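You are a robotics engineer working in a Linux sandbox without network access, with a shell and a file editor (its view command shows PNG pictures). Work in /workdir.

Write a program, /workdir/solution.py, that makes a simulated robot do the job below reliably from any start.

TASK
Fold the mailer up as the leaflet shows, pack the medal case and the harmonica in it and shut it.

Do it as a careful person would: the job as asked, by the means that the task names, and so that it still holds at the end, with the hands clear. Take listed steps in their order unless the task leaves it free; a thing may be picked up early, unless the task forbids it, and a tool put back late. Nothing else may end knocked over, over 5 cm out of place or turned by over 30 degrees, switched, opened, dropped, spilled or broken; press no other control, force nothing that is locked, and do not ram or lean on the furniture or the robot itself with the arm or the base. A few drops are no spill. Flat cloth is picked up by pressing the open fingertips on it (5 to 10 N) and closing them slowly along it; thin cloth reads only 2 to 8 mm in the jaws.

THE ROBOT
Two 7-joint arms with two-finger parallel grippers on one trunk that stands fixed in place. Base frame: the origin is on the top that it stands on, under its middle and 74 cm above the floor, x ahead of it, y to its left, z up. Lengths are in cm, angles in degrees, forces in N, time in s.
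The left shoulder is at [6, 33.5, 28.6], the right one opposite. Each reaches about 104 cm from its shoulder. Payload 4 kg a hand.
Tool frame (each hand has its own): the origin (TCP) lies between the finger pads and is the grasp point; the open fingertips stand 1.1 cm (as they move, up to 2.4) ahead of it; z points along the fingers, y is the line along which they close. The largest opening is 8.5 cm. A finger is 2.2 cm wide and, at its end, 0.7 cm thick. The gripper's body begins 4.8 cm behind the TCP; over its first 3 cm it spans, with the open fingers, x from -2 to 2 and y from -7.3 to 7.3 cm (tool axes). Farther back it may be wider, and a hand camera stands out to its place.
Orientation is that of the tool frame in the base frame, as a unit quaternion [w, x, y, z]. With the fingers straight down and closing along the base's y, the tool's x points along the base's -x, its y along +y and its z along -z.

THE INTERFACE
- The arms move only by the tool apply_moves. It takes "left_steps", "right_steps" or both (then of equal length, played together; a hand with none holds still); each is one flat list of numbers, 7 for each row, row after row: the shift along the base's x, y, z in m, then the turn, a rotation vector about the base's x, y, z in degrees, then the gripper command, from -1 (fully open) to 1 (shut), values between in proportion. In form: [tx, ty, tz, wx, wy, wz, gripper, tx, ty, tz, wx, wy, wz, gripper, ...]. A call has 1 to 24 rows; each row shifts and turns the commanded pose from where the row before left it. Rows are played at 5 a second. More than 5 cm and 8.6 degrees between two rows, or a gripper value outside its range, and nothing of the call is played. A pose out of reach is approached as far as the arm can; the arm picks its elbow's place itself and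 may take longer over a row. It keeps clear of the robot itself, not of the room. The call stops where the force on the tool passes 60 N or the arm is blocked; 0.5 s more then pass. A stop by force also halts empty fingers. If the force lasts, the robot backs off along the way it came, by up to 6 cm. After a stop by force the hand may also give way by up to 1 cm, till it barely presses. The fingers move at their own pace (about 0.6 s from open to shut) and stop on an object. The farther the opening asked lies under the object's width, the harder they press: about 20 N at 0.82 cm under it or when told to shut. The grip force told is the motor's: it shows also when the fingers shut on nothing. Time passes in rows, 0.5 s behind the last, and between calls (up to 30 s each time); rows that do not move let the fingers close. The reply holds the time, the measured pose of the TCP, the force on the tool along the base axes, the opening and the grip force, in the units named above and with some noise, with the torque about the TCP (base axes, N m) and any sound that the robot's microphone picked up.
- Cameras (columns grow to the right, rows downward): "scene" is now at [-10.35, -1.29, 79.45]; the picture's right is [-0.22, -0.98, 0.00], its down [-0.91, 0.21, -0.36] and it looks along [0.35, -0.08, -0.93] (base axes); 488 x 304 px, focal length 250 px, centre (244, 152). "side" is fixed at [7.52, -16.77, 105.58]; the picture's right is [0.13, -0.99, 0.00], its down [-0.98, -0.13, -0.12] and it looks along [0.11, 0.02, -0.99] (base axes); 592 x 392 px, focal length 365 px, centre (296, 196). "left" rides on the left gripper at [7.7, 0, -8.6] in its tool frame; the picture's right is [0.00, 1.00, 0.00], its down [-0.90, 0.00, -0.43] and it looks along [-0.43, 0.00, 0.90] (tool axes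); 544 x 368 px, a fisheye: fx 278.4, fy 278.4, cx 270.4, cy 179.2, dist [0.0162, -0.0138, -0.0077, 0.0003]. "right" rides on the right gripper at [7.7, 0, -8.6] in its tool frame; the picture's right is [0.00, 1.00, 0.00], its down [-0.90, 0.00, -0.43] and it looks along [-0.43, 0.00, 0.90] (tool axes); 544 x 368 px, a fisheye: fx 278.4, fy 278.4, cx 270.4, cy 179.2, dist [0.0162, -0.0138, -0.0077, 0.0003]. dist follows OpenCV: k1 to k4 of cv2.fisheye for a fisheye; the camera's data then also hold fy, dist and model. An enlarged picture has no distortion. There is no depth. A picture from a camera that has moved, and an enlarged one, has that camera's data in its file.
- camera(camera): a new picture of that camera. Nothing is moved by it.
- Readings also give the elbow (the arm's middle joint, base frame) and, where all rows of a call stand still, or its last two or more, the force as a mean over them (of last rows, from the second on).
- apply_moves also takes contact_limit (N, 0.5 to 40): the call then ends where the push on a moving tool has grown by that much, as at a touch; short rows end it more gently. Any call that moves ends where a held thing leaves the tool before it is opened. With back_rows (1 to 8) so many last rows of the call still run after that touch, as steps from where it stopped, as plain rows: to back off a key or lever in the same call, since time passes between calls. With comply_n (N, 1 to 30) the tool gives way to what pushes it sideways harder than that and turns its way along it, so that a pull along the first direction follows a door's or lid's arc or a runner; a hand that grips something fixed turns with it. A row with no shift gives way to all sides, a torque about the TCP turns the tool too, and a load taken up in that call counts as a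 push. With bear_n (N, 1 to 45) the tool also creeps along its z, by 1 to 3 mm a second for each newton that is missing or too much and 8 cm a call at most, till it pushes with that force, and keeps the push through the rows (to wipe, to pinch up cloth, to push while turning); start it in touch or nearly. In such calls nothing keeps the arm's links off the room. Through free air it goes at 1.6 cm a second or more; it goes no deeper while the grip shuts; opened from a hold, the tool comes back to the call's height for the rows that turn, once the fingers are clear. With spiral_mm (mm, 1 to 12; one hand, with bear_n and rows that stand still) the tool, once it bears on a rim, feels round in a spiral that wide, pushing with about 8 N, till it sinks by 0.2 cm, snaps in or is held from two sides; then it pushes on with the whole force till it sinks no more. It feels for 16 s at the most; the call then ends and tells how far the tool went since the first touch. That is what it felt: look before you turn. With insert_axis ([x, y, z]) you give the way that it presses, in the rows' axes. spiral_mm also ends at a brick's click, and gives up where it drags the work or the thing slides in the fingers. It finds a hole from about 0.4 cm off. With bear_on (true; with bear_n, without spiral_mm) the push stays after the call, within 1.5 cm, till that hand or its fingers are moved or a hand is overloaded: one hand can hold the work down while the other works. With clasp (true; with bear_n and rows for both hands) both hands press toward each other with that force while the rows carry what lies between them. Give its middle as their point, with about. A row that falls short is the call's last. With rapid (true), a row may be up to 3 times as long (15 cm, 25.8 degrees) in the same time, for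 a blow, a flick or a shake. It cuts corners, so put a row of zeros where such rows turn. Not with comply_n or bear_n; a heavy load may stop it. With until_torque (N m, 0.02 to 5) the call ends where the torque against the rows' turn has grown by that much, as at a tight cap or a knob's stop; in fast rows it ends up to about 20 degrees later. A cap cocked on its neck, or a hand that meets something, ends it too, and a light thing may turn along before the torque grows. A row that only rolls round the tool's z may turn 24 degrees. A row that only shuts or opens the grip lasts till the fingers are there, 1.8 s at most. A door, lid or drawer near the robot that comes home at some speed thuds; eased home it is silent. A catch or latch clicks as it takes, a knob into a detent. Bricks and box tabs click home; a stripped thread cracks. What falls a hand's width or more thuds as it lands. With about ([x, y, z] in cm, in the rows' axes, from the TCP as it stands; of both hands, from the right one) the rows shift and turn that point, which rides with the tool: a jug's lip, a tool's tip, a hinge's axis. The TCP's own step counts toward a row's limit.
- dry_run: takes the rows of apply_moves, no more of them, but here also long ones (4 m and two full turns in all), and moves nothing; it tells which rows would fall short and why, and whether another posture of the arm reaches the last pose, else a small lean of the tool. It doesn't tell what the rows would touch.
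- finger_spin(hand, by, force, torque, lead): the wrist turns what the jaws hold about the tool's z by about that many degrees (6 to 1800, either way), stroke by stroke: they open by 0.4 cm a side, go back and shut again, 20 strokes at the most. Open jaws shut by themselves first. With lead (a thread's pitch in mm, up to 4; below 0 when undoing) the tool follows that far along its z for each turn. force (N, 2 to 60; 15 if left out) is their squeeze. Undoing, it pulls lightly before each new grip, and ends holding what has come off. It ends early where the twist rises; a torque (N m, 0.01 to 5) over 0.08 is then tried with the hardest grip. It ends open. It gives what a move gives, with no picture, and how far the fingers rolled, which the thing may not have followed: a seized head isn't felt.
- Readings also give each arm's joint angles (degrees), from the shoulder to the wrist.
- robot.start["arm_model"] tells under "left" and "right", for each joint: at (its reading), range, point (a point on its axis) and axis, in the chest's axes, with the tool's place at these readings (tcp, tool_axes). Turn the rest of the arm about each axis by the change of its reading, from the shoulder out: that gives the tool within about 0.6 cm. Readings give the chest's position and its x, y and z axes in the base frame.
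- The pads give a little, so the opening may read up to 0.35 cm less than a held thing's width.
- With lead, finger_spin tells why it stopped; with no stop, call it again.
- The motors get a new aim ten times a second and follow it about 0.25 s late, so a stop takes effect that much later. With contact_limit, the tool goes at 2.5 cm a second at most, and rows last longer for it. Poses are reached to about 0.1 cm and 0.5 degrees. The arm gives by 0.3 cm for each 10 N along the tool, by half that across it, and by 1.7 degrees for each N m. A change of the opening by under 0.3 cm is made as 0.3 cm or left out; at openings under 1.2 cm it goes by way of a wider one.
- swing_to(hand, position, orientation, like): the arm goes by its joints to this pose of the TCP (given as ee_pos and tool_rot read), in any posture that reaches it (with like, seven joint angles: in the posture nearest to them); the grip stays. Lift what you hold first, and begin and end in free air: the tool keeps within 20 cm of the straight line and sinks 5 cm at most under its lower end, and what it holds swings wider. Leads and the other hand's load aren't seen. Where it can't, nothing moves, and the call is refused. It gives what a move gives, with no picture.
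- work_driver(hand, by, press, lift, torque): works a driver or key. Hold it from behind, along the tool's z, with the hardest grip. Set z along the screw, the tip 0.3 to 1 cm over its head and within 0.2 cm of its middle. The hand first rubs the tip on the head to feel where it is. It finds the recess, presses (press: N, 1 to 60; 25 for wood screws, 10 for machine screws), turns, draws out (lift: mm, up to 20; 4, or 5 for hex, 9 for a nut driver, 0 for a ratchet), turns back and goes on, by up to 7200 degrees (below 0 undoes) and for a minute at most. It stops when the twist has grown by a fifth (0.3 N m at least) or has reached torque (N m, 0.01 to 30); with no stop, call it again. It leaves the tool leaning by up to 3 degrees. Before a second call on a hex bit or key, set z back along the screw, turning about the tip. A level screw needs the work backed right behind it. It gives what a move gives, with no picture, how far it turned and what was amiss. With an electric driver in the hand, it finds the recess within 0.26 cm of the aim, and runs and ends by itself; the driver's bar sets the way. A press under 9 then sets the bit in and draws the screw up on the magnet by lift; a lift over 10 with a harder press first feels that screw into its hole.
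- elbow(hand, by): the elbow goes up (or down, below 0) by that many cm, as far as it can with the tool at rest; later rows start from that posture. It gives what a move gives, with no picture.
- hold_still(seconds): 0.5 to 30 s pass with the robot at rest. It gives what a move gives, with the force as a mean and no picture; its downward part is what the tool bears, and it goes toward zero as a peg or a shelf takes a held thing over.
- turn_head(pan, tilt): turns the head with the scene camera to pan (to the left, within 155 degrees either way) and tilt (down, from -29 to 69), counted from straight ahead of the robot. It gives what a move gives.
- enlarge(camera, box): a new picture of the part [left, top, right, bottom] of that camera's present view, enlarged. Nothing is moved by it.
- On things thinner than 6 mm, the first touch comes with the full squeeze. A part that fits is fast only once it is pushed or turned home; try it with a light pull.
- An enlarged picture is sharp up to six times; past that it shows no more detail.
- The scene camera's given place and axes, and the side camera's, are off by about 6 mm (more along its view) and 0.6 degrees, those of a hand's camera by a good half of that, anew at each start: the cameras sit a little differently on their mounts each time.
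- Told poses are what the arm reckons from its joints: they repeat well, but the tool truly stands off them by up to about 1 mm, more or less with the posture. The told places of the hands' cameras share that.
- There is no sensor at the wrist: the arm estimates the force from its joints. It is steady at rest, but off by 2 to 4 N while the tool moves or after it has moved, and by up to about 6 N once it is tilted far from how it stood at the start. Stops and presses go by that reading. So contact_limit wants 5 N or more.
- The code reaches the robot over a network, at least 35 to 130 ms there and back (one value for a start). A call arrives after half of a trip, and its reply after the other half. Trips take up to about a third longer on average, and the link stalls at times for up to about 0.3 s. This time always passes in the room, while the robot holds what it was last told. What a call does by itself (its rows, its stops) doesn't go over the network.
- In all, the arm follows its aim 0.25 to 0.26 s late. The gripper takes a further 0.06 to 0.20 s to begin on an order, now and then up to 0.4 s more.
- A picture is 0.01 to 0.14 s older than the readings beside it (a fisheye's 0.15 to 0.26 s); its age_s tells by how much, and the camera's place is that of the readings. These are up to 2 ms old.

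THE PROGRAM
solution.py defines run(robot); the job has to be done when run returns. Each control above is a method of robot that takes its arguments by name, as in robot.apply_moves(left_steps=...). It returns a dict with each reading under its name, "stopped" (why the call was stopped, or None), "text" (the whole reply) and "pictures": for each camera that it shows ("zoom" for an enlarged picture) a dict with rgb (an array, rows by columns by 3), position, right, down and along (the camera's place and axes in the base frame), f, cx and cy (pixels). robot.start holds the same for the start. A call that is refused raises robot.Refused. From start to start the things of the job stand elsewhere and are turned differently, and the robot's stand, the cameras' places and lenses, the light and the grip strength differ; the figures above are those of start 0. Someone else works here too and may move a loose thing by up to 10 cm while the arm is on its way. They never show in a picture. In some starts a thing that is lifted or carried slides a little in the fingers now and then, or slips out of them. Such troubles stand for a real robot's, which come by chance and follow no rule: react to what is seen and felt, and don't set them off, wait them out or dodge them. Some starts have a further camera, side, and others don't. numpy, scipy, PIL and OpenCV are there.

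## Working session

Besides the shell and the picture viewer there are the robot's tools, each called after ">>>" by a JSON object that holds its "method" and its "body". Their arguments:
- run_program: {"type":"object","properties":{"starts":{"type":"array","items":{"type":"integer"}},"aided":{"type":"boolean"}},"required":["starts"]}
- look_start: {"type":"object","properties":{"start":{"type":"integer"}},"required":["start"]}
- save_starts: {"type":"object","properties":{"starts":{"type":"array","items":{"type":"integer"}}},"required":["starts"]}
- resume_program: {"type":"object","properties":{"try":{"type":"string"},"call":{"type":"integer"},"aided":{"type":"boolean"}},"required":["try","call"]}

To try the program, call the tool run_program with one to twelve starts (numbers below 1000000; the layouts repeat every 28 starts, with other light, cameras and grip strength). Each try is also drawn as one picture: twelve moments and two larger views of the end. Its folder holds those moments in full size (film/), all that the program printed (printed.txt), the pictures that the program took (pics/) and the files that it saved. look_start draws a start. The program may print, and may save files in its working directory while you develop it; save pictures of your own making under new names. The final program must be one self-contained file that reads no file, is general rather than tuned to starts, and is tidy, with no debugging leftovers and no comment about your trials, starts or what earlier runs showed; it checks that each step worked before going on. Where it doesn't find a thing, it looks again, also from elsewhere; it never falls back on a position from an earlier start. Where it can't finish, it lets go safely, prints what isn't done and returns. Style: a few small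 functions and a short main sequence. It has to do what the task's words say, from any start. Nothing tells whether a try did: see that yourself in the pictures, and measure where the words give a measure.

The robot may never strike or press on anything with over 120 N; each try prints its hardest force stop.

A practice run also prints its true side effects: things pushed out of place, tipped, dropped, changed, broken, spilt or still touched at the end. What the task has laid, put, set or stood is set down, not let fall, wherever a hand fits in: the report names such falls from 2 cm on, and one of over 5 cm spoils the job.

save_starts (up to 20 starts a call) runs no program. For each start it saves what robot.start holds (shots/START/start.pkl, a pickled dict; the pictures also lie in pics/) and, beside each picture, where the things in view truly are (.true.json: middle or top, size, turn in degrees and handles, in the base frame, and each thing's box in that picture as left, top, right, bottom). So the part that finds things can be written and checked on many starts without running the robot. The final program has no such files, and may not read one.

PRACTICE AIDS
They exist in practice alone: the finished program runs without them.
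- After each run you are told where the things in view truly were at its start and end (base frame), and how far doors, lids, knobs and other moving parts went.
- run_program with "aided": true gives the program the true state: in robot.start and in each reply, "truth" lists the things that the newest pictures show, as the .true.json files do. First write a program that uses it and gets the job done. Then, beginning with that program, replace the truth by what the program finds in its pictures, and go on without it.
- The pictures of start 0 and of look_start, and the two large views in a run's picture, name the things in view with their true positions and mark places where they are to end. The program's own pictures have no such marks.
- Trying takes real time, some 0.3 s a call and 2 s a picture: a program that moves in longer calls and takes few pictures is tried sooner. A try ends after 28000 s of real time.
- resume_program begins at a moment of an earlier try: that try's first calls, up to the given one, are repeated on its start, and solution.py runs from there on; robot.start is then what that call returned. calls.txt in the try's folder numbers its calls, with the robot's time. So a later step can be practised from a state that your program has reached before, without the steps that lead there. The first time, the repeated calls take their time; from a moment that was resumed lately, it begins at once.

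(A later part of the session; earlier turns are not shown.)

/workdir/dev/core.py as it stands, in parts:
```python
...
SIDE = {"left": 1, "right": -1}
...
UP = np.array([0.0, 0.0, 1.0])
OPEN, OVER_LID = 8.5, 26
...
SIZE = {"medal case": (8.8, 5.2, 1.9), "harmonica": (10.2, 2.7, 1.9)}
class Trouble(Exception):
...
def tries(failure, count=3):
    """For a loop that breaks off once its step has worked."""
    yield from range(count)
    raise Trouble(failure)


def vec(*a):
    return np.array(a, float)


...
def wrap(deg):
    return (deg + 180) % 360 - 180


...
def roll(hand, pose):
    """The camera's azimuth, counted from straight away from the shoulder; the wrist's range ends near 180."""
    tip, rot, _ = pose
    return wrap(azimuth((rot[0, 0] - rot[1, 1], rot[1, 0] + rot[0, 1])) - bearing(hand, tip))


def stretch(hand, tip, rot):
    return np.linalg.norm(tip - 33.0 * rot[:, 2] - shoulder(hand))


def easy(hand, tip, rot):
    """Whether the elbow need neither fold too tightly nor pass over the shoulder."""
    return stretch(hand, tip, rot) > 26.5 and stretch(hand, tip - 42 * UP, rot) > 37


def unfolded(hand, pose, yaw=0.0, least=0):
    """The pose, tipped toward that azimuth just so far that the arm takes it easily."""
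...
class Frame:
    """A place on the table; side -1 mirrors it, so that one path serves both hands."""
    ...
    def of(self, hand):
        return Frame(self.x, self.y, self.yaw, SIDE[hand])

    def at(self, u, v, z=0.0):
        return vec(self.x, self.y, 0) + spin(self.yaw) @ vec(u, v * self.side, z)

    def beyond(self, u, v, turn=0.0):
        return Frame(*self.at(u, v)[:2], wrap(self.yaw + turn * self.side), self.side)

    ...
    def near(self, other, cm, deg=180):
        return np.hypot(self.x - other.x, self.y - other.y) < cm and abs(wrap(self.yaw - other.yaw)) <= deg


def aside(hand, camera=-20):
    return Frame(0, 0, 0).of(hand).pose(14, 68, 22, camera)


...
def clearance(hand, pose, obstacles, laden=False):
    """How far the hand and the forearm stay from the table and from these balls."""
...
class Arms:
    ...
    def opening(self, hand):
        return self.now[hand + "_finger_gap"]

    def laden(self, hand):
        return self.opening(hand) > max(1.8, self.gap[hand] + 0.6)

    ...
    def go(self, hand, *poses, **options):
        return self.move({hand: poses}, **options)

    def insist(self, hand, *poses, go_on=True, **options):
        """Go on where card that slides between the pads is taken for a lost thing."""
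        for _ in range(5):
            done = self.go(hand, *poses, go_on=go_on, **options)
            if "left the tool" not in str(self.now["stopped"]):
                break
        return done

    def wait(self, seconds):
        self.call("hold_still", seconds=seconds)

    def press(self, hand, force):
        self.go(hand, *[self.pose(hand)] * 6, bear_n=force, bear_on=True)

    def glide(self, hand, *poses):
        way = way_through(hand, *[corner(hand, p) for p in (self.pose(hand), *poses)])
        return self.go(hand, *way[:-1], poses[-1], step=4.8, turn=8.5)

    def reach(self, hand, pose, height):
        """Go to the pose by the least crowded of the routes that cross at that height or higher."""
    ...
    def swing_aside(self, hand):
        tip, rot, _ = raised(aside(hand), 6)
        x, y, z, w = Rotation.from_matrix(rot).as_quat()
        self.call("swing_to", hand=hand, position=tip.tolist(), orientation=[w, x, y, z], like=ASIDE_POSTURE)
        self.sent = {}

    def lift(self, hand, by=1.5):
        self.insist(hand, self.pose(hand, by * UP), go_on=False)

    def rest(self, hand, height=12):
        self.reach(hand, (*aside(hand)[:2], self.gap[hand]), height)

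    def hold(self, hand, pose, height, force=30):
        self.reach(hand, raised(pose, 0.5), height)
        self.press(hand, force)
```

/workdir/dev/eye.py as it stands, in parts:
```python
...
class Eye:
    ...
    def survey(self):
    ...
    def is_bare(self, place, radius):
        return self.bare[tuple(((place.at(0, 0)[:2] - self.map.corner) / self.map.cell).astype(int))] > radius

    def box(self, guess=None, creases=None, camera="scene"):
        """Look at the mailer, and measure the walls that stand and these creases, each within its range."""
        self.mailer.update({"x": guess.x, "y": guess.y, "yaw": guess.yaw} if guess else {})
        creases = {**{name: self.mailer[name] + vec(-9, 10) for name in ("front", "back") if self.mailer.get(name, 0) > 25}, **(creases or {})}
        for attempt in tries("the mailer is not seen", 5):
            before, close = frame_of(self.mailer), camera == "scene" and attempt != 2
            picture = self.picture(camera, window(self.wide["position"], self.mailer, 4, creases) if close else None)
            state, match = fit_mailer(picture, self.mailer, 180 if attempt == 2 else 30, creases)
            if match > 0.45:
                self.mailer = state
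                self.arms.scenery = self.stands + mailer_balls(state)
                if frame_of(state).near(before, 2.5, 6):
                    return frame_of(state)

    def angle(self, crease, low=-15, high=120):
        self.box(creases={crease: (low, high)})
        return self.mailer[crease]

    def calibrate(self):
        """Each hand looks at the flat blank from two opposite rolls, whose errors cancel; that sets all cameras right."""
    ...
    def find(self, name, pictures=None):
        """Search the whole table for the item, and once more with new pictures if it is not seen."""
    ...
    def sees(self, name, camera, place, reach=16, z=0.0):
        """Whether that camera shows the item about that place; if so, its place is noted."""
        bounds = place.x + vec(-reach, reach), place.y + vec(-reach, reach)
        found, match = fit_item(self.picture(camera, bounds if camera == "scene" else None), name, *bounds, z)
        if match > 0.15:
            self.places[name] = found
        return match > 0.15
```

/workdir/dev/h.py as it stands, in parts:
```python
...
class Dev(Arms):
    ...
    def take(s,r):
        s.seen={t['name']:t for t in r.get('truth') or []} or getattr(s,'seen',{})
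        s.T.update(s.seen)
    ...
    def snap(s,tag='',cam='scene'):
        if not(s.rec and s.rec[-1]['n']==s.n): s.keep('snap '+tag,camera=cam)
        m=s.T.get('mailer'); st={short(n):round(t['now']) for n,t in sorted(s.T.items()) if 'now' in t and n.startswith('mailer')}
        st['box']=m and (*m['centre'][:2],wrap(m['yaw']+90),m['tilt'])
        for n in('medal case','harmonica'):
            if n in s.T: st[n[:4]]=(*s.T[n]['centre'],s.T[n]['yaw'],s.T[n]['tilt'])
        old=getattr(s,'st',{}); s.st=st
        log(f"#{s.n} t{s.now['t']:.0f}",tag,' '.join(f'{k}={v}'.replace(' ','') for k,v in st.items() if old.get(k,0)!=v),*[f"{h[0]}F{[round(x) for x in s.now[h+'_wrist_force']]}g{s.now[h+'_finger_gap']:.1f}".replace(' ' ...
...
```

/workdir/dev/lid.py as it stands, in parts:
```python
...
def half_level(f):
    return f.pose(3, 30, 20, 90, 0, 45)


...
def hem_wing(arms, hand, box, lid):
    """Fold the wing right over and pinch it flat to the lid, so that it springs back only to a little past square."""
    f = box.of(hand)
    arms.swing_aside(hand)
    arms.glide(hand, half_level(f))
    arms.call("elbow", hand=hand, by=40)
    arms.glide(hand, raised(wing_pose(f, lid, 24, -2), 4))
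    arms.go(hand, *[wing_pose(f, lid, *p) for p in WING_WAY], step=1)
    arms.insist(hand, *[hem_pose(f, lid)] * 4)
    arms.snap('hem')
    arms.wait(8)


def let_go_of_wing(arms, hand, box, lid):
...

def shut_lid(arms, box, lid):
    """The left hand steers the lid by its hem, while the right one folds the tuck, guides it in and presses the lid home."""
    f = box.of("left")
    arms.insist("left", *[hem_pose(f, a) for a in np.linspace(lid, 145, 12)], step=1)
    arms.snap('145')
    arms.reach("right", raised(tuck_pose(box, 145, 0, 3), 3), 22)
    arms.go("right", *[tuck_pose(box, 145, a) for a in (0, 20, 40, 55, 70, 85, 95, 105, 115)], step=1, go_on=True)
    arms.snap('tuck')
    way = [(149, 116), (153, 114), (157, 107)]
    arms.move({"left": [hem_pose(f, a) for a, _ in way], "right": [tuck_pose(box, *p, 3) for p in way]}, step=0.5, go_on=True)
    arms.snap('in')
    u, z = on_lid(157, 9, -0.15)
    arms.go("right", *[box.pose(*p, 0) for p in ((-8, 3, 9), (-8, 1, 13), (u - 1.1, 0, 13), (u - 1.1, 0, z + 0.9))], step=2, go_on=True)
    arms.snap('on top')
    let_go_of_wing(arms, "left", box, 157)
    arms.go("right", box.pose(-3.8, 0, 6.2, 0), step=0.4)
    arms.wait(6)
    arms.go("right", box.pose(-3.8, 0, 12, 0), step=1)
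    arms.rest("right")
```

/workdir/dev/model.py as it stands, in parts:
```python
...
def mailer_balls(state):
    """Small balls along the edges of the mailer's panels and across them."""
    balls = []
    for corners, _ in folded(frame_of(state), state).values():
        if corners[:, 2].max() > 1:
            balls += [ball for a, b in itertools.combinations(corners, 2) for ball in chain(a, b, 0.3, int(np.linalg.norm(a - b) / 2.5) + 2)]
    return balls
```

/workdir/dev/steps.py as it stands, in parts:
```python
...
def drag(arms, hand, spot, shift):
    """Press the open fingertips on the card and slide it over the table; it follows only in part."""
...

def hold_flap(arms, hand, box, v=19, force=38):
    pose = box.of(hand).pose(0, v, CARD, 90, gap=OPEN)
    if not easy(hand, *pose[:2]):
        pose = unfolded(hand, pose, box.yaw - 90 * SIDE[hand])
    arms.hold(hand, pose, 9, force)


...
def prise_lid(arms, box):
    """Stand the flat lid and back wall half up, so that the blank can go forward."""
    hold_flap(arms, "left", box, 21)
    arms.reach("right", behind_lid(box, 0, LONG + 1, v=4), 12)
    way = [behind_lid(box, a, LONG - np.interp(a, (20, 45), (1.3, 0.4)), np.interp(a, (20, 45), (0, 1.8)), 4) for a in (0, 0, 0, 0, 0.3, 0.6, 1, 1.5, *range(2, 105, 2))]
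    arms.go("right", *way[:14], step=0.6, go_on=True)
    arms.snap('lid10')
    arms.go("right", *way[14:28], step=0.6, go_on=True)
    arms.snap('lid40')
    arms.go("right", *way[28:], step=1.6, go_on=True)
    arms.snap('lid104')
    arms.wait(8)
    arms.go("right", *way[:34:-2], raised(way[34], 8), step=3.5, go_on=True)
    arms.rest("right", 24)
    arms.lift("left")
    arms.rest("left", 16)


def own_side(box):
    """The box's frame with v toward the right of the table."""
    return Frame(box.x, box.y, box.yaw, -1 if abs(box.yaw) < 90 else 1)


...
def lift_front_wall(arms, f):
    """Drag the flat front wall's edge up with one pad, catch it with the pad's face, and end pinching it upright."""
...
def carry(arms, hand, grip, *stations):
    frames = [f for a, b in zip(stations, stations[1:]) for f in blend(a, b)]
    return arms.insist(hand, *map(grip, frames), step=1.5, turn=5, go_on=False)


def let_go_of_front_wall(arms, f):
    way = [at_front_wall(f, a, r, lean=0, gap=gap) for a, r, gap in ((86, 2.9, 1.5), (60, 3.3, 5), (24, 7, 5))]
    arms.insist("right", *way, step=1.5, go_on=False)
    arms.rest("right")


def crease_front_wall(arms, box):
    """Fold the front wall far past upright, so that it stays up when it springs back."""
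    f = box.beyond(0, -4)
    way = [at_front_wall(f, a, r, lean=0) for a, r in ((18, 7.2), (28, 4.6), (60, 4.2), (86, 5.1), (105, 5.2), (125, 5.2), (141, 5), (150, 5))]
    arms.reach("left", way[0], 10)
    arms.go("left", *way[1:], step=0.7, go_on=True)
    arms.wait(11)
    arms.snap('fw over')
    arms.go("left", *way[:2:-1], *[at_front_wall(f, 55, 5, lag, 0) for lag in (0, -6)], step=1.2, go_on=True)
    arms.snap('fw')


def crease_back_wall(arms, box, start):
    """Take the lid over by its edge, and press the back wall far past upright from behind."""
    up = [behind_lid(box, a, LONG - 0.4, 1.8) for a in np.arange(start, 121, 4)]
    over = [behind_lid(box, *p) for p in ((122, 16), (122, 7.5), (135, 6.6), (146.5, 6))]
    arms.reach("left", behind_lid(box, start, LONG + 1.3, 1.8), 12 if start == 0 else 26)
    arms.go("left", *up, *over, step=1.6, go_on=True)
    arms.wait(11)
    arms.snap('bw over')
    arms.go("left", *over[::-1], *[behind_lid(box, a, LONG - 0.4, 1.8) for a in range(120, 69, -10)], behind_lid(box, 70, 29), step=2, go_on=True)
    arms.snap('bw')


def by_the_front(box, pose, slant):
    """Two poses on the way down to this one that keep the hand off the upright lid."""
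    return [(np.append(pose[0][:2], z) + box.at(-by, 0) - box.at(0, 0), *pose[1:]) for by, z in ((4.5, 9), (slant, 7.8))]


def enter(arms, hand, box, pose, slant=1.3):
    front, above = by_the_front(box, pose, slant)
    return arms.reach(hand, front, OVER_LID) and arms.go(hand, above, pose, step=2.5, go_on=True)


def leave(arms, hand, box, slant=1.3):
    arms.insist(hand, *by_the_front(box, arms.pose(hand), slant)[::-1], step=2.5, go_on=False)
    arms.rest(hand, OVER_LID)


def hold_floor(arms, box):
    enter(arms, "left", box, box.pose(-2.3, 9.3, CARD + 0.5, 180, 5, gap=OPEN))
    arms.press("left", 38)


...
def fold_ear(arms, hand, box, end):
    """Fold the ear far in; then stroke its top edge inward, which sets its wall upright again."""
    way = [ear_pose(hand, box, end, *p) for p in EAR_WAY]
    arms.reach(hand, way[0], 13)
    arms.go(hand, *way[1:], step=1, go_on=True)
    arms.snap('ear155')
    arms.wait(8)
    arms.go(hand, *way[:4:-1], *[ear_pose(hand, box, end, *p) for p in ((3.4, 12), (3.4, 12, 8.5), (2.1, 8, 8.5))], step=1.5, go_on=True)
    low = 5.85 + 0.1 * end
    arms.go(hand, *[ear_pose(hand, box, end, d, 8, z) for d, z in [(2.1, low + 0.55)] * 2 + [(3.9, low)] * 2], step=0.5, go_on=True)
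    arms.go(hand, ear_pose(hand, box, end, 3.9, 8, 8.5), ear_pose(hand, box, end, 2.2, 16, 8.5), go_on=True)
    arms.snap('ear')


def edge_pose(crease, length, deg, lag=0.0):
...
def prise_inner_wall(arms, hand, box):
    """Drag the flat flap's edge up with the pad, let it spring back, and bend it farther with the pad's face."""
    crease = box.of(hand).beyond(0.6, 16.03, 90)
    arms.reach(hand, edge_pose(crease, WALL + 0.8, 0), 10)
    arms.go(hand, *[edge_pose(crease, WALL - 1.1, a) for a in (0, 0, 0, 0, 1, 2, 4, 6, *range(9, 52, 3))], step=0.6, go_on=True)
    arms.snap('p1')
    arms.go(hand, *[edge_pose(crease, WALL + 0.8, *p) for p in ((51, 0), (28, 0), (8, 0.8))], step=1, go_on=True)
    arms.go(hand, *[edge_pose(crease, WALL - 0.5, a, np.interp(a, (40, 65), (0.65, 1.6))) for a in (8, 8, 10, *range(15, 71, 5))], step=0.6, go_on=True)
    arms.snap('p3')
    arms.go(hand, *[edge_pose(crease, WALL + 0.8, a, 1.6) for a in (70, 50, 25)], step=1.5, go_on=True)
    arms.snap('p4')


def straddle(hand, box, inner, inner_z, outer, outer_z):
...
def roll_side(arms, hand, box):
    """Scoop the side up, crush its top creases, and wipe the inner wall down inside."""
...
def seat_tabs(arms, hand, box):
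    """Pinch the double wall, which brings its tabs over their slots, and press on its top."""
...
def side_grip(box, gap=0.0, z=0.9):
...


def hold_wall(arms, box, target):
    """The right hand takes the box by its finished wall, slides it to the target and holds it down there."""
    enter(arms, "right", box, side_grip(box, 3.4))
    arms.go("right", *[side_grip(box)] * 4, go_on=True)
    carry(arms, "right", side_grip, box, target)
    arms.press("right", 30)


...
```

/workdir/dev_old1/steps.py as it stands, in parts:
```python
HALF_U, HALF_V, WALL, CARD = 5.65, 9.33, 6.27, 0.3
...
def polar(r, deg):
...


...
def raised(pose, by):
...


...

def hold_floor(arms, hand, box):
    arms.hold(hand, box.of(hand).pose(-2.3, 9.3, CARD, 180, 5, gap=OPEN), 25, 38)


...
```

```bash
cd /workdir && cat > dev/items.py <<'E'


GRIP_HEIGHT = {"medal case": 0.3, "harmonica": 0.6}
PACKING_GRIPS = {"medal case": [(0, lean) for lean in (12, 16, 8, 20)], "harmonica": [(0, lean) for lean in range(-12, 29, 4)]}
ANY_GRIP = [(skew, lean) for skew in (0, -12, 12, -24, 24) for lean in range(-48, 37, 4)]
SQUEEZE = -1.3


def grip_pose(item, place, lean, spare=3.0, lift=0.0):
    """Across the item, with the camera toward the place's u and the hand leaning that way."""
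    return place.pose(0, 0, GRIP_HEIGHT[item] + abs(polar(1.1, lean)[1]) + lift, 0, lean, gap=SIZE[item][1] + spare)


def room_for(hand, pose, obstacles):
    """The hand's clearance there and a little higher; below 0 if the arm cannot take the pose."""
    if not easy(hand, *pose[:2]) or stretch(hand, *raised(pose, 15)[:2]) > 69 or abs(roll(hand, pose)) > 150:
        return -1
    return min(clearance(hand, raised(pose, by), obstacles) for by in (0, 4))


def grips(item, place, ways, obstacles, least=0.7):
    """Hand, place turned the way that its camera is to look, and lean, of all grips that fit; the best first."""
    merits = {}
    for hand, turn, (skew, lean) in itertools.product(SIDE, (0, 180), ways):
        turned = place.beyond(0, 0, turn + skew)
        room = room_for(hand, grip_pose(item, turned, lean), obstacles[hand])
        if room > least:
            merits[hand, turned, lean] = min(room, 3) - abs(lean) / 40 - abs(skew) / 12 - abs(place.y - 33 * SIDE[hand]) / 200
    return sorted(merits, key=merits.get, reverse=True)


def pick_up(arms, eye, item, hand, place, lean):
    """Whether the item has been lifted; it may lie elsewhere by now, or be missed."""
    before = eye.places[item]
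    if not arms.reach(hand, grip_pose(item, place, lean, lift=4), 9) or not eye.sees(item, hand, before):
        return False
    found = eye.places[item]
    turn = wrap(2 * (found.yaw - before.yaw)) / 2
    place = Frame(found.x, found.y, place.yaw + turn)
    if not found.near(before, 3.5) or abs(turn) > 20 or room_for(hand, grip_pose(item, place, lean), arms.obstacles(hand)) < 0:
        return False
    arms.go(hand, *[grip_pose(item, place, lean, lift=z) for z in (4, 2.5)], step=2)
    if arms.go(hand, grip_pose(item, place, lean), step=0.5, contact_limit=12):
        arms.go(hand, *[grip_pose(item, place, lean, SQUEEZE)] * 4, step=0.3, go_on=True)
    arms.go(hand, arms.pose(hand, 3 * UP), step=1)
    return arms.laden(hand)


def bring(arms, hand, pose, height):
    """Whether the item is still in the hand when that has got to the pose."""
    for _ in tries("the hand cannot get there with its load"):
        arrived = arms.reach(hand, pose, height)
        arms.wait(0.5)
        if arrived or not arms.laden(hand):
            return arms.laden(hand)


def set_down(arms, hand, item, place, lean, height=0.0, spare=1.6):
    arms.go(hand, grip_pose(item, place, lean, SQUEEZE, height + 2), step=1)
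    arms.go(hand, grip_pose(item, place, lean, SQUEEZE, height - 0.1), step=0.3, contact_limit=7)
    arms.go(hand, *[arms.pose(hand, gap=SIZE[item][1] + spare)] * 4)


def in_the_way(place, turned, margin=0):
    """Whether the blank will sweep over the place; it needs more room where it has to be turned round."""
    return -36 - margin < place.y < 33 + margin or turned and place.y > 0 and np.hypot(place.x - 22, place.y) < 42 + margin


def parking_plan(eye, item, turned, obstacles):
    """A grip, and a bare spot out of the way where that grip can leave the item so that it is easy to pack later."""
    place, other = eye.places[item], next(eye.places[name] for name in SIZE if name != item)
    spots = [Frame(x, y, 0) for x in range(4, 29, 2) for y in range(-66, 67, 2)]
    spots = [p for p in spots if eye.is_bare(p, 6.5) and not in_the_way(p, turned, 2.5) and not p.near(other, 14)]
    spots.sort(key=lambda p: np.hypot(p.x - 24, p.y) + abs(p.y - place.y) / 2)
    for hand, way, lean in grips(item, place, ANY_GRIP, obstacles):
        for spot in (p.beyond(0, 0, yaw) for p in spots for yaw in range(0, 360, 30)):
            if room_for(hand, grip_pose(item, spot, lean), obstacles[hand]) > 1.5 and grips(item, spot, PACKING_GRIPS[item], obstacles, 2)[2:]:
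                return (hand, way, lean), spot
    raise Trouble(f"there is no way to put the {item} aside")


def packing_grip(arms, eye, item, turned=False):
    """Put the item aside, if need be, till it lies out of the way and fit to be packed; the grip for that."""
    for _ in tries(f"the {item} is not put aside", 6):
        obstacles = {hand: arms.obstacles(hand) for hand in SIDE}
        fitting = grips(item, eye.places[item], PACKING_GRIPS[item], obstacles)
        if fitting and not in_the_way(eye.places[item], turned):
            return fitting[0]
        (hand, way, lean), spot = parking_plan(eye, item, turned, obstacles)
        if pick_up(arms, eye, item, hand, way, lean) and bring(arms, hand, grip_pose(item, spot, lean, SQUEEZE, 3), 4):
            set_down(arms, hand, item, spot, lean)
            arms.go(hand, grip_pose(item, spot, lean, lift=4), step=1)
            eye.places[item] = spot
        seen = eye.sees(item, hand, eye.places[item])
        arms.rest(hand, 9)
        if not seen:
            eye.find(item)


def packed_place(item, hand, box, lean):
    """Place, lean, height and spare opening: the case on the floor, and the harmonica across it, as no hand fits beside it."""
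    if item == "medal case":
        return box.beyond(0.3, 0, 180), 12, CARD, 1.6
    return box.beyond(-1.9, 0, -90 * SIDE[hand]), lean, CARD + SIZE["medal case"][2], 0.9


def put_in(arms, eye, item):
    for _ in tries(f"the {item} is not packed", 5):
        hand, way, lean = packing_grip(arms, eye, item)
        box = eye.box()
        place, tilt, height, spare = packed_place(item, hand, box, lean)
        front, above = by_the_front(box, grip_pose(item, place, tilt, SQUEEZE), 0)
        if pick_up(arms, eye, item, hand, way, lean) and bring(arms, hand, front, 9):
            arms.go(hand, above, step=2.5)
            arms.snap('above'); eye.sees(item, hand, place, 9, 7.3)
            set_down(arms, hand, item, place, tilt, height, spare)
            arms.snap('set down')
            leave(arms, hand, box, 0)
        else:
            arms.rest(hand, 9)
        if not eye.sees(item, "scene", eye.box(), 12, height):
            eye.find(item)
        if eye.places[item].near(box, 6):
            return
E
cat > dev/main.py <<'E'


def clear_arms(arms):
    for hand in SIDE:
        arms.swing_aside(hand)


def drag_to(arms, eye, x, y, lid_up=False):
    for _ in tries("the blank cannot be brought before the robot", 9):
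        box = eye.box()
        shift = vec(x - box.x, y - box.y)
        if abs(shift[0]) < 1.5 and abs(shift[1]) < 2.5:
            return
        spot = box.at(0.3, -3) if lid_up else vec(max(box.x, 13), box.y)
        shift *= min(1 if lid_up else 1.25, 18 / np.linalg.norm(shift))
        drag(arms, "right" if box.y > 0 else "left", spot, shift)
        eye.box(Frame(*(box.at(0, 0)[:2] + 0.7 * shift), box.yaw))


def hold_down(arms, eye, hand, take, release):
    """Have the hand hold the mailer, and take it anew if it had been moved in the meantime."""
    for _ in tries("the mailer cannot be held down"):
        before = eye.box()
        take(arms, hand, before)
        box = eye.box()
        if box.near(before, 1.5, 6):
            return box
        release(arms, hand, before)


def stand_lid_up(arms, eye):
    box = hold_down(arms, eye, "left", hold_flap, let_go)
    for _ in tries("the lid cannot be lifted"):
        prise_lid(arms, box)
        eye.mailer.update(back=50, lid=6)
        if eye.angle("back", 0, 80) > 35:
            break
    let_go(arms, "left", box, 16)


def bring_by_front_wall(arms, eye, work):
    """Lift the front wall, and by it as a handle turn the blank to the work place, its lid away from the robot."""
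    for _ in tries("the blank cannot be taken by its front wall"):
        f = own_side(hold_down(arms, eye, "left", hold_middle, let_go))
        lift_front_wall(arms, f)
        let_go(arms, "left", f)
        eye.mailer.update(front=88)
        if eye.angle("front", 0, 100) > 70:
            stations = [own_side(eye.box())] + [Frame(max(work.x + 0.5, 20), 5.65, 90, f.side)] * (abs(f.yaw) > 90)
            f = Frame(work.x, work.y, work.yaw, f.side)
            carry(arms, "right", handle_pose, *stations, f)
        let_go_of_front_wall(arms, f)
        eye.mailer.update(front=45)
        if eye.box(f, {"front": (0, 80)}).near(work, 2, 6) and eye.mailer["front"] > 25:
            return


def raise_walls(arms, eye):
    box = hold_down(arms, eye, "right", hold_flap, let_go)
    for _ in tries("the front wall does not stay up"):
        crease_front_wall(arms, box)
        eye.mailer.update(front=85)
        if eye.angle("front", 30) > 80:
            break
    for _ in tries("the back wall does not stay up"):
        crease_back_wall(arms, eye.box(), max(eye.mailer.get("back", 0) - 3, 0))
        eye.mailer.update({"back": 88, "lid": 9, **{f"{side} {end} ear": -8 for side in SIDE for end in ("front", "back")}})
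        if eye.angle("back", 0) > 80:
            break
    let_go(arms, "right", box)


def build_side(arms, eye, hand):
    for end, name in (1, "back"), (-1, "front"):
        for _ in tries(f"the {hand} {name} ear is not folded in"):
            fold_ear(arms, hand, eye.box(), end)
            if eye.angle(f"{hand} {name} ear") > 80:
                break
    for _ in tries(f"the {hand} side cannot be lifted"):
        prise_inner_wall(arms, hand, eye.box())
        if eye.angle(f"{hand} inner", 0, 60) > 11:
            break
    box, arms.heard = eye.box(), ""
    roll_side(arms, hand, box)
    for _ in tries(f"the {hand} side's tabs do not click home"):
        seat_tabs(arms, hand, box)
        if "click" in arms.heard:
            break
    eye.mailer.update({f"{hand} {name}": 90 for name in ("outer", "top", "inner")})
    arms.rest(hand)


def build_sides(arms, eye, x):
    hold_down(arms, eye, "left", hold_floor, leave)
    build_side(arms, eye, "right")
    leave(arms, "left", eye.box())
    hold_wall(arms, eye, Frame(x, -3, -15))
    build_side(arms, eye, "left")
    arms.lift("right", 0.6)
    carry(arms, "right", side_grip, eye.box(), Frame(x, 0, 0))
    let_go_of_wall(arms, "right", Frame(x, 0, 0))
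    eye.box(Frame(x, 0, 0))


def hold_wall(arms, eye, target):
    """The right hand takes the box by its finished wall, slides it to the target and holds it down there."""
    box = hold_down(arms, eye, "right", take_wall, let_go_of_wall)
    carry(arms, "right", side_grip, box, target)
    arms.press("right", 30)
    return eye.box(target)


def fold_wing(arms, hand, box, lid):
    for _ in tries(f"the {hand} wing is not folded"):
        hem_wing(arms, hand, box, lid)
        if 0.35 < arms.opening(hand) < 1.2:
            return arms.wait(8)
        let_go_of_wing(arms, hand, box, lid)


def close_box(arms, eye, middle):
    box = hold_wall(arms, eye, middle)
    eye.mailer.update(back=90)
    lid = 90 + eye.angle("lid", -15, 35)
    fold_wing(arms, "left", box, lid)
    eye.mailer["left wing"] = 170
    let_go_of_wall(arms, "right", box)
    fold_wing(arms, "right", box, lid)
    let_go_of_wing(arms, "right", box, lid)
    eye.mailer.update({"right wing": 100})
    shut_lid(arms, eye, box, lid)
    eye.mailer.update({"left wing": 92, "right wing": 92, "lid": 90, "tuck": 90})
    for _ in tries("the lid does not stay shut"):
        press_lid(arms, box)
        arms.glide("left", raised(half_level(box), 12))
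        eye.box(creases={"lid": (0, 96)}, camera="left")
        arms.glide("left", aside("left"))
        if eye.mailer["lid"] > 83:
            return
        arms.reach("right", box.pose(-3.8, 0, 15, 0), 22)


def do_job(arms, eye):
    clear_arms(arms)
    turned = abs(eye.survey().yaw) > 90
    for item in SIZE:
        packing_grip(arms, eye, item, turned)
    x = min(21.5, arms.room - 3)
    drag_to(arms, eye, *((min(20, arms.room - 4), 0) if turned else (arms.room - 34, -7)))
    eye.calibrate()
    if not turned:
        stand_lid_up(arms, eye)
        drag_to(arms, eye, 25, 1, lid_up=True)
    bring_by_front_wall(arms, eye, Frame(x, 3, 15))
    raise_walls(arms, eye)
    build_sides(arms, eye, x)
    for item in SIZE:
        put_in(arms, eye, item)
    close_box(arms, eye, Frame(x, 0, 0))
E
python - <<'E'
s=open('/workdir/dev/steps.py').read()
s=s.replace('''def hold_flap(arms, hand, box, v=19, force=38):
    pose = box.of(hand).pose(0, v, CARD, 90, gap=OPEN)
    if not easy(hand, *pose[:2]):
        pose = unfolded(hand, pose, box.yaw - 90 * SIDE[hand])
    arms.hold(hand, pose, 9, force)
''','''def hold_flap(arms, hand, box):
    pose = box.of(hand).pose(0, 19, CARD, 90, gap=OPEN)
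    if not easy(hand, *pose[:2]):
        pose = unfolded(hand, pose, box.yaw - 90 * SIDE[hand])
    arms.hold(hand, pose, 9, 38)


def hold_middle(arms, hand, box):
    arms.hold(hand, own_side(box).pose(2.5 if abs(box.yaw) > 90 else 1, -6.5, CARD, 30, gap=OPEN), 12, 38)


def let_go(arms, hand, box, height=12):
    arms.lift(hand)
    arms.rest(hand, height)
''')
s=s.replace('''    hold_flap(arms, "left", box, 21)
''','').replace('''    arms.rest("right", 24)
    arms.lift("left")
    arms.rest("left", 16)
''','''    arms.rest("right", 24)
''')
s=s.replace("""    arms.snap('fw')
""","""    arms.snap('fw')
    arms.rest("left")
""").replace("""    arms.snap('bw')
""","""    arms.snap('bw')
    arms.rest("left", 27)
""").replace("""    arms.snap('ear')
""","""    arms.snap('ear')
    arms.rest(hand)
""").replace("""    arms.snap('p4')
""","""    arms.snap('p4')
    arms.rest(hand)
""")
s=s.replace('''def hold_floor(arms, box):
    enter(arms, "left", box, box.pose(-2.3, 9.3, CARD + 0.5, 180, 5, gap=OPEN))
    arms.press("left", 38)''','''def hold_floor(arms, hand, box):
    enter(arms, hand, box, box.of(hand).pose(-2.3, 9.3, CARD + 0.5, 180, 5, gap=OPEN))
    arms.press(hand, 38)''')
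s=s[:s.index('def hold_wall')]+'''def take_wall(arms, hand, box):
    enter(arms, hand, box, side_grip(box, 3.4))
    arms.go(hand, *[side_grip(box)] * 4, go_on=True)


def let_go_of_wall(arms, hand, box):
    arms.lift(hand, 0.6)
    arms.insist(hand, *[side_grip(box, 3, 1.2)] * 3, go_on=False)
    leave(arms, hand, box)
'''
open('/workdir/dev/steps.py','w').write(s)
s=open('/workdir/dev/lid.py').read()
s=s.replace("""    arms.snap('hem')
    arms.wait(8)
""","""    arms.snap('hem')
""").replace("def shut_lid(arms, box, lid):","def shut_lid(arms, eye, box, lid):").replace("""    arms.snap('145')
""","""    arms.snap('145')
    eye.expect({"lid": 55})
""").replace('''    let_go_of_wing(arms, "left", box, 157)
''','''    let_go_of_wing(arms, "left", box, 157)


def press_lid(arms, box):
''').replace("guides it in and presses the lid home","guides it in and keeps the lid down")
open('/workdir/dev/lid.py','w').write(s)
s=open('/workdir/dev/eye.py').read()
s=s.replace('''    def box(self, guess''','''    def expect(self, state):
        self.mailer.update(state)
        self.arms.scenery = self.stands + mailer_balls(self.mailer)

    def box(self, guess''').replace('''                self.mailer = state
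                self.arms.scenery = self.stands + mailer_balls(state)
''','''                self.expect(state)
''')
open('/workdir/dev/eye.py','w').write(s)
E
```

```text
(no output)
```

```bash
cd /workdir && ls dev && wc -l dev/*.py && cat dev/mk && cat dev/core.py
```

```text
cam.py
chk
core.py
data.py
e1.py
e10.py
e11.py
e2.py
e3.py
e4.py
e5.py
e6.py
e7.py
e8.py
e9.py
eye.py
eye0.py
geo.py
h.py
ip.py
it.py
items.py
kin.py
lg
lid.py
ls
main.py
mk
model.py
mont
ortho.py
see.py
steps.py
sv.py
t.py
vt.py
x.py
xlib.py
xp.py
y.py
z.py
    11 dev/cam.py
   302 dev/core.py
     9 dev/data.py
    20 dev/e1.py
    45 dev/e10.py
    19 dev/e11.py
    20 dev/e2.py
    32 dev/e3.py
    47 dev/e4.py
    31 dev/e5.py
    18 dev/e6.py
    41 dev/e7.py
    20 dev/e8.py
    36 dev/e9.py
   128 dev/eye.py
    25 dev/eye0.py
    48 dev/geo.py
    47 dev/h.py
    20 dev/ip.py
    11 dev/it.py
   124 dev/items.py
    28 dev/kin.py
    78 dev/lid.py
   159 dev/main.py
    53 dev/model.py
    17 dev/ortho.py
   191 dev/see.py
   237 dev/steps.py
    19 dev/sv.py
    21 dev/t.py
    27 dev/vt.py
     6 dev/x.py
    92 dev/xlib.py
     1 dev/xp.py
    17 dev/y.py
    11 dev/z.py
  2011 total
#!/bin/sh
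cd /workdir/dev; f=""; for a in "$@"; do f="$f $a.py"; done; cat core.py h.py $f > /workdir/solution.py
import itertools

import cv2
import numpy as np
from scipy import ndimage
from scipy.spatial.distance import cdist
from scipy.spatial.transform import Rotation

SIDE = {"left": 1, "right": -1}
OTHER = {"left": "right", "right": "left"}
UP = np.array([0.0, 0.0, 1.0])
OPEN, OVER_LID = 8.5, 26
ASIDE_POSTURE = [-73, 8, 5, 99, 0, 73, 98]
HALF_U, WALL, LID, LONG, CARD = 5.65, 6.27, 10.96, 22.9, 0.3
SIZE = {"medal case": (8.8, 5.2, 1.9), "harmonica": (10.2, 2.7, 1.9)}


class Trouble(Exception):
    pass


def tries(failure, count=3):
    """For a loop that breaks off once its step has worked."""
    yield from range(count)
    raise Trouble(failure)


def vec(*a):
    return np.array(a, float)


def turned_by(*degrees):
    return cv2.Rodrigues(np.radians(vec(*degrees)))[0]


def spin(deg):
    return turned_by(0, 0, deg)


def polar(r, deg):
    return r * np.cos(np.radians(deg)), r * np.sin(np.radians(deg))


def wrap(deg):
    return (deg + 180) % 360 - 180


def azimuth(way):
    return np.degrees(np.arctan2(way[1], way[0]))


def aim(camera, lean_x=0.0, lean_y=0.0):
    """Fingers down, the camera toward that azimuth, the wrist leaning toward x and y."""
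    return turned_by(-lean_y, lean_x, 0) @ spin(camera) * (1, -1, -1)


def tips_ahead(gap):
    return 2.4 - 5.715 * (1 - np.sqrt(1 - ((max(gap, 0) / 2 - 0.62) / 5.715) ** 2))


def shoulder(hand):
    return vec(6, 33.5 * SIDE[hand], 28.6)


def bearing(hand, tip):
    return azimuth(tip - shoulder(hand))


def roll(hand, pose):
    """The camera's azimuth, counted from straight away from the shoulder; the wrist's range ends near 180."""
    tip, rot, _ = pose
    return wrap(azimuth((rot[0, 0] - rot[1, 1], rot[1, 0] + rot[0, 1])) - bearing(hand, tip))


def stretch(hand, tip, rot):
    return np.linalg.norm(tip - 33.0 * rot[:, 2] - shoulder(hand))


def easy(hand, tip, rot):
    """Whether the elbow need neither fold too tightly nor pass over the shoulder."""
    return stretch(hand, tip, rot) > 26.5 and stretch(hand, tip - 42 * UP, rot) > 37


def unfolded(hand, pose, yaw=0.0, least=0):
    """The pose, tipped toward that azimuth just so far that the arm takes it easily."""
    tip, rot, gap = pose
    axis = np.cross(spin(yaw)[:, 0], rot[:, 2])
    for deg in range(least, 40):
        tipped = turned_by(*deg * axis / np.linalg.norm(axis)) @ rot
        if easy(hand, tip, tipped):
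            break
    return tip + UP * 1.1 * abs(tipped[2, 0]), tipped, gap


def raised(pose, by):
    return pose[0] + by * UP, *pose[1:]


class Frame:
    """A place on the table; side -1 mirrors it, so that one path serves both hands."""

    def __init__(self, x, y, yaw, side=1):
        self.x, self.y, self.yaw, self.side = x, y, yaw, side

    def of(self, hand):
        return Frame(self.x, self.y, self.yaw, SIDE[hand])

    def at(self, u, v, z=0.0):
        return vec(self.x, self.y, 0) + spin(self.yaw) @ vec(u, v * self.side, z)

    def beyond(self, u, v, turn=0.0):
        return Frame(*self.at(u, v)[:2], wrap(self.yaw + turn * self.side), self.side)

    def pose(self, u, v, z, camera, lean_u=0.0, lean_v=0.0, gap=0.0):
        return self.at(u, v, z), spin(self.yaw) @ aim(camera * self.side, lean_u, lean_v * self.side), gap

    def near(self, other, cm, deg=180):
        return np.hypot(self.x - other.x, self.y - other.y) < cm and abs(wrap(self.yaw - other.yaw)) <= deg


def aside(hand, camera=-20):
    return Frame(0, 0, 0).of(hand).pose(14, 68, 22, camera)


def chain(a, b, radius, count=9):
    """Balls in a row, each as its middle and its radius."""
    return [(*middle, radius) for middle in np.linspace(a, b, count)]


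def trunk_balls():
    balls = chain((0, 0, 0), (0, 0, 11), 5.2) + chain((-4, 0, 12), (-4, 0, 60), 3.5, 16)
    for hand in SIDE:
        balls += chain(shoulder(hand) * (1, 1, 0), shoulder(hand), 4.8) + [(*shoulder(hand), 8.5)]
    return balls


def hand_balls(pose, laden=False):
    """Balls that cover the hand and what it carries; the first is the wrist."""
    tip, rot, gap = pose
    pairs = [(0, gap / 2 + 0.3, 2.2, 1.2), (0, gap / 2 + 1.5, 5, 1.8), (0, 5.2, 8.7, 2.1), (5, 2.5, 19, 2.4)]
    singles = [(0, 0, 33, 4.6), (0, 0, 25, 4.6), (0, 0, 17, 4.3), (0, 0, 10, 3.8), (7.5, 0, 12.4, 2.6), (-3.2, 0, 12.4, 2.6)]
    balls = np.array(singles + pairs + [(x, -y, back, r) for x, y, back, r in pairs] + chain((-4, 0, 0.5), (4, 0, 0.5), 1.9, 3 * laden))
    return np.column_stack([tip + balls[:, :3] * (1, 1, -1) @ rot.T, balls[:, 3]])


def clearance(hand, pose, obstacles, laden=False):
    """How far the hand and the forearm stay from the table and from these balls."""
    balls = hand_balls(pose, laden)
    wrist = balls[0, :3] + 15 * UP
    balls = np.vstack([balls, chain(wrist, 0.4 * wrist + 0.6 * (shoulder(hand) + 15 * UP), 5, 4)])
    gaps = cdist(balls[:, :3], obstacles[:, :3]) - balls[:, 3:] - obstacles[:, 3]
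    return min(gaps.min(), (balls[:, 2] - balls[:, 3])[balls[:, 3] > 2].min())


def corner(hand, pose):
    """The pose as seven numbers that can be blended: place, roll, lean toward x and y, and opening."""
    back = -pose[1][:, 2]
    lean = polar(np.degrees(np.arccos(min(back[2], 1))), azimuth(back))
    return vec(*pose[0], roll(hand, pose), *lean, pose[2])


def way_through(hand, *corners):
    """Short steps through free air, each tipped away from the shoulder where it must be."""
    poses = []
    for a, b in zip(corners, corners[1:]):
        count = int(max(np.linalg.norm((b - a)[:3]) / 4, np.linalg.norm((b - a)[3:6]) / 7.5)) + 1
        poses += [(c[:3], aim(bearing(hand, c[:3]) + c[3], c[4], c[5]), c[6]) for c in np.linspace(a, b, count + 1)[1:]]
    return [p if easy(hand, *p[:2]) else unfolded(hand, p, bearing(hand, p[0])) for p in poses]


def route(hand, start, goal, height, slant, bend):
    """Legs that lead up to that height (along the fingers, with slant), round the arm's base and the post, and down."""
    first, last = (corner(hand, (tip + max(height - tip[2], 0) * (-rot[:, 2] if slant else UP), rot, gap)) for tip, rot, gap in (start, goal))
    low, high = sorted((first[1], last[1]))
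    bends = [(bend[0], bend[1] * SIDE[hand])] * (low < 36 * SIDE[hand] < high) + [(min(bend[0], 23), 0)] * (low < -8 and high > 8)
    bends = sorted(bends, key=lambda place: abs(place[1] - first[1])) or [(first + last)[:2] / 2]
    rolls = np.linspace(first[3], last[3], len(bends) + 2)[1:]
    middles = [vec(*place, height if len(bends) > 1 else min(first[2], last[2]), turn, 0, 0, last[6]) for place, turn in zip(bends, rolls)]
    legs = [way_through(hand, corner(hand, start), first, middles[0])] + [way_through(hand, a, b) for a, b in zip(middles, middles[1:])]
    return legs + [way_through(hand, middles[-1], last, corner(hand, goal))[:-1] + [goal]]


class Arms:
    """Moves the hands along lists of poses: (middle of the fingertips, orientation, opening)."""

    def __init__(self, robot):
        self.robot, self.now = robot, robot.start
        self.gap = {h: robot.start[h + "_finger_gap"] for h in SIDE}
        self.sent, self.heard = {}, ""
        self.scenery, self.room = [], 30

    def call(self, name, **args):
        reply = getattr(self.robot, name)(**args)
        if "left_ee_pos" in reply:
            self.now = reply
        self.heard += reply["text"]
        return reply

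    def tcp(self, hand):
        w, x, y, z = self.now[hand + "_tool_rot"]
        return vec(*self.now[hand + "_ee_pos"]), Rotation.from_quat([x, y, z, w]).as_matrix()

    def pose(self, hand, shift=(0, 0, 0), gap=None):
        place, rot = self.tcp(hand)
        gap = self.gap[hand] if gap is None else gap
        return place + tips_ahead(gap) * rot[:, 2] + shift, rot, gap

    def opening(self, hand):
        return self.now[hand + "_finger_gap"]

    def laden(self, hand):
        return self.opening(hand) > max(1.8, self.gap[hand] + 0.6)

    def balls(self, hand):
        own, elbow = hand_balls(self.pose(hand, gap=self.opening(hand))), self.now[hand + "_elbow"]
        return [*own, *chain(own[0, :3], elbow, 5), *chain(elbow, shoulder(hand), 6)]

    def obstacles(self, hand):
        return np.array(trunk_balls() + self.balls(OTHER[hand]) + self.scenery)

    def rows(self, paths, step, turn, go_on):
        last = {h: self.sent[h] if go_on and h in self.sent else self.tcp(h) for h in paths}
        gaps, rows = dict(self.gap), {h: [] for h in paths}
        for poses in zip(*paths.values()):
            legs = {}
            for hand, (tip, rot, gap) in zip(paths, poses):
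                place = tip - tips_ahead(gap) * rot[:, 2]
                legs[hand] = (place - last[hand][0], Rotation.from_matrix(rot @ last[hand][1].T).as_rotvec(degrees=True), gap)
                last[hand] = place, rot
            n = int(max(max(np.linalg.norm(d) / step, np.linalg.norm(w) / turn) for d, w, _ in legs.values())) + 1
            for hand, (d, w, gap) in legs.items():
                grips = np.clip(1 - 2 * np.linspace(gaps[hand], gap, n + 1)[1:] / OPEN, -1, 1)
                rows[hand] += [[*d / n / 100, *w / n, g] for g in grips]
                gaps[hand] = gap
        return rows, last

    def move(self, paths, step=3.5, turn=8.0, go_on=False, **options):
        """True if the whole way was gone. With go_on it starts from the last aim, not from where the hand was pushed."""
        rows, last = self.rows(paths, step, turn, go_on)
        self.sent = {}
        for first in range(0, len(next(iter(rows.values()))), 24):
            part = {h: r[first:first + 24] for h, r in rows.items()}
            reply = self.call("apply_moves", **{h + "_steps": np.ravel(r).tolist() for h, r in part.items()}, **options)
            self.gap.update({h: OPEN * (1 - r[-1][6]) / 2 for h, r in part.items()})
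            if reply["stopped"] or "out of reach" in reply["text"]:
                return False
        if "bear_n" not in options:
            self.sent = last
        return True

    def go(self, hand, *poses, **options):
        return self.move({hand: poses}, **options)

    def insist(self, hand, *poses, go_on=True, **options):
        """Go on where card that slides between the pads is taken for a lost thing."""
        for _ in range(5):
            done = self.go(hand, *poses, go_on=go_on, **options)
            if "left the tool" not in str(self.now["stopped"]):
                break
        return done

    def wait(self, seconds):
        self.call("hold_still", seconds=seconds)

    def press(self, hand, force):
        self.go(hand, *[self.pose(hand)] * 6, bear_n=force, bear_on=True)

    def glide(self, hand, *poses):
        way = way_through(hand, *[corner(hand, p) for p in (self.pose(hand), *poses)])
        return self.go(hand, *way[:-1], poses[-1], step=4.8, turn=8.5)

    def reach(self, hand, pose, height):
        """Go to the pose by the least crowded of the routes that cross at that height or higher."""
        obstacles, laden, best = self.obstacles(hand), self.laden(hand), (np.inf, None)
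        bends = (min(24, self.room - 3) if laden else 24, 38), (29, 38), (25, 25)
        for rank, (higher, slant, bend) in enumerate(itertools.product((0, 6, 13), (False, True), bends)):
            if rank / 10 < best[0]:
                legs = route(hand, self.pose(hand), pose, height + higher, slant, bend)
                cost = rank / 10 + sum(max(0, 2 - clearance(hand, p, obstacles, laden)) ** 2 for leg in legs for p in leg)
                best = min(best, (cost, legs), key=lambda choice: choice[0])
        for leg in best[1]:
            if not self.go(hand, *leg, step=4.8, turn=8.5):
                return False
            if leg is not best[1][-1]:
                self.call("elbow", hand=hand, by=40)
        return True

    def swing_aside(self, hand):
        tip, rot, _ = raised(aside(hand), 6)
        x, y, z, w = Rotation.from_matrix(rot).as_quat()
        self.call("swing_to", hand=hand, position=tip.tolist(), orientation=[w, x, y, z], like=ASIDE_POSTURE)
        self.sent = {}

    def lift(self, hand, by=1.5):
        self.insist(hand, self.pose(hand, by * UP), go_on=False)

    def rest(self, hand, height=12):
        self.reach(hand, (*aside(hand)[:2], self.gap[hand]), height)

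    def hold(self, hand, pose, height, force=30):
        self.reach(hand, raised(pose, 0.5), height)
        self.press(hand, force)
```

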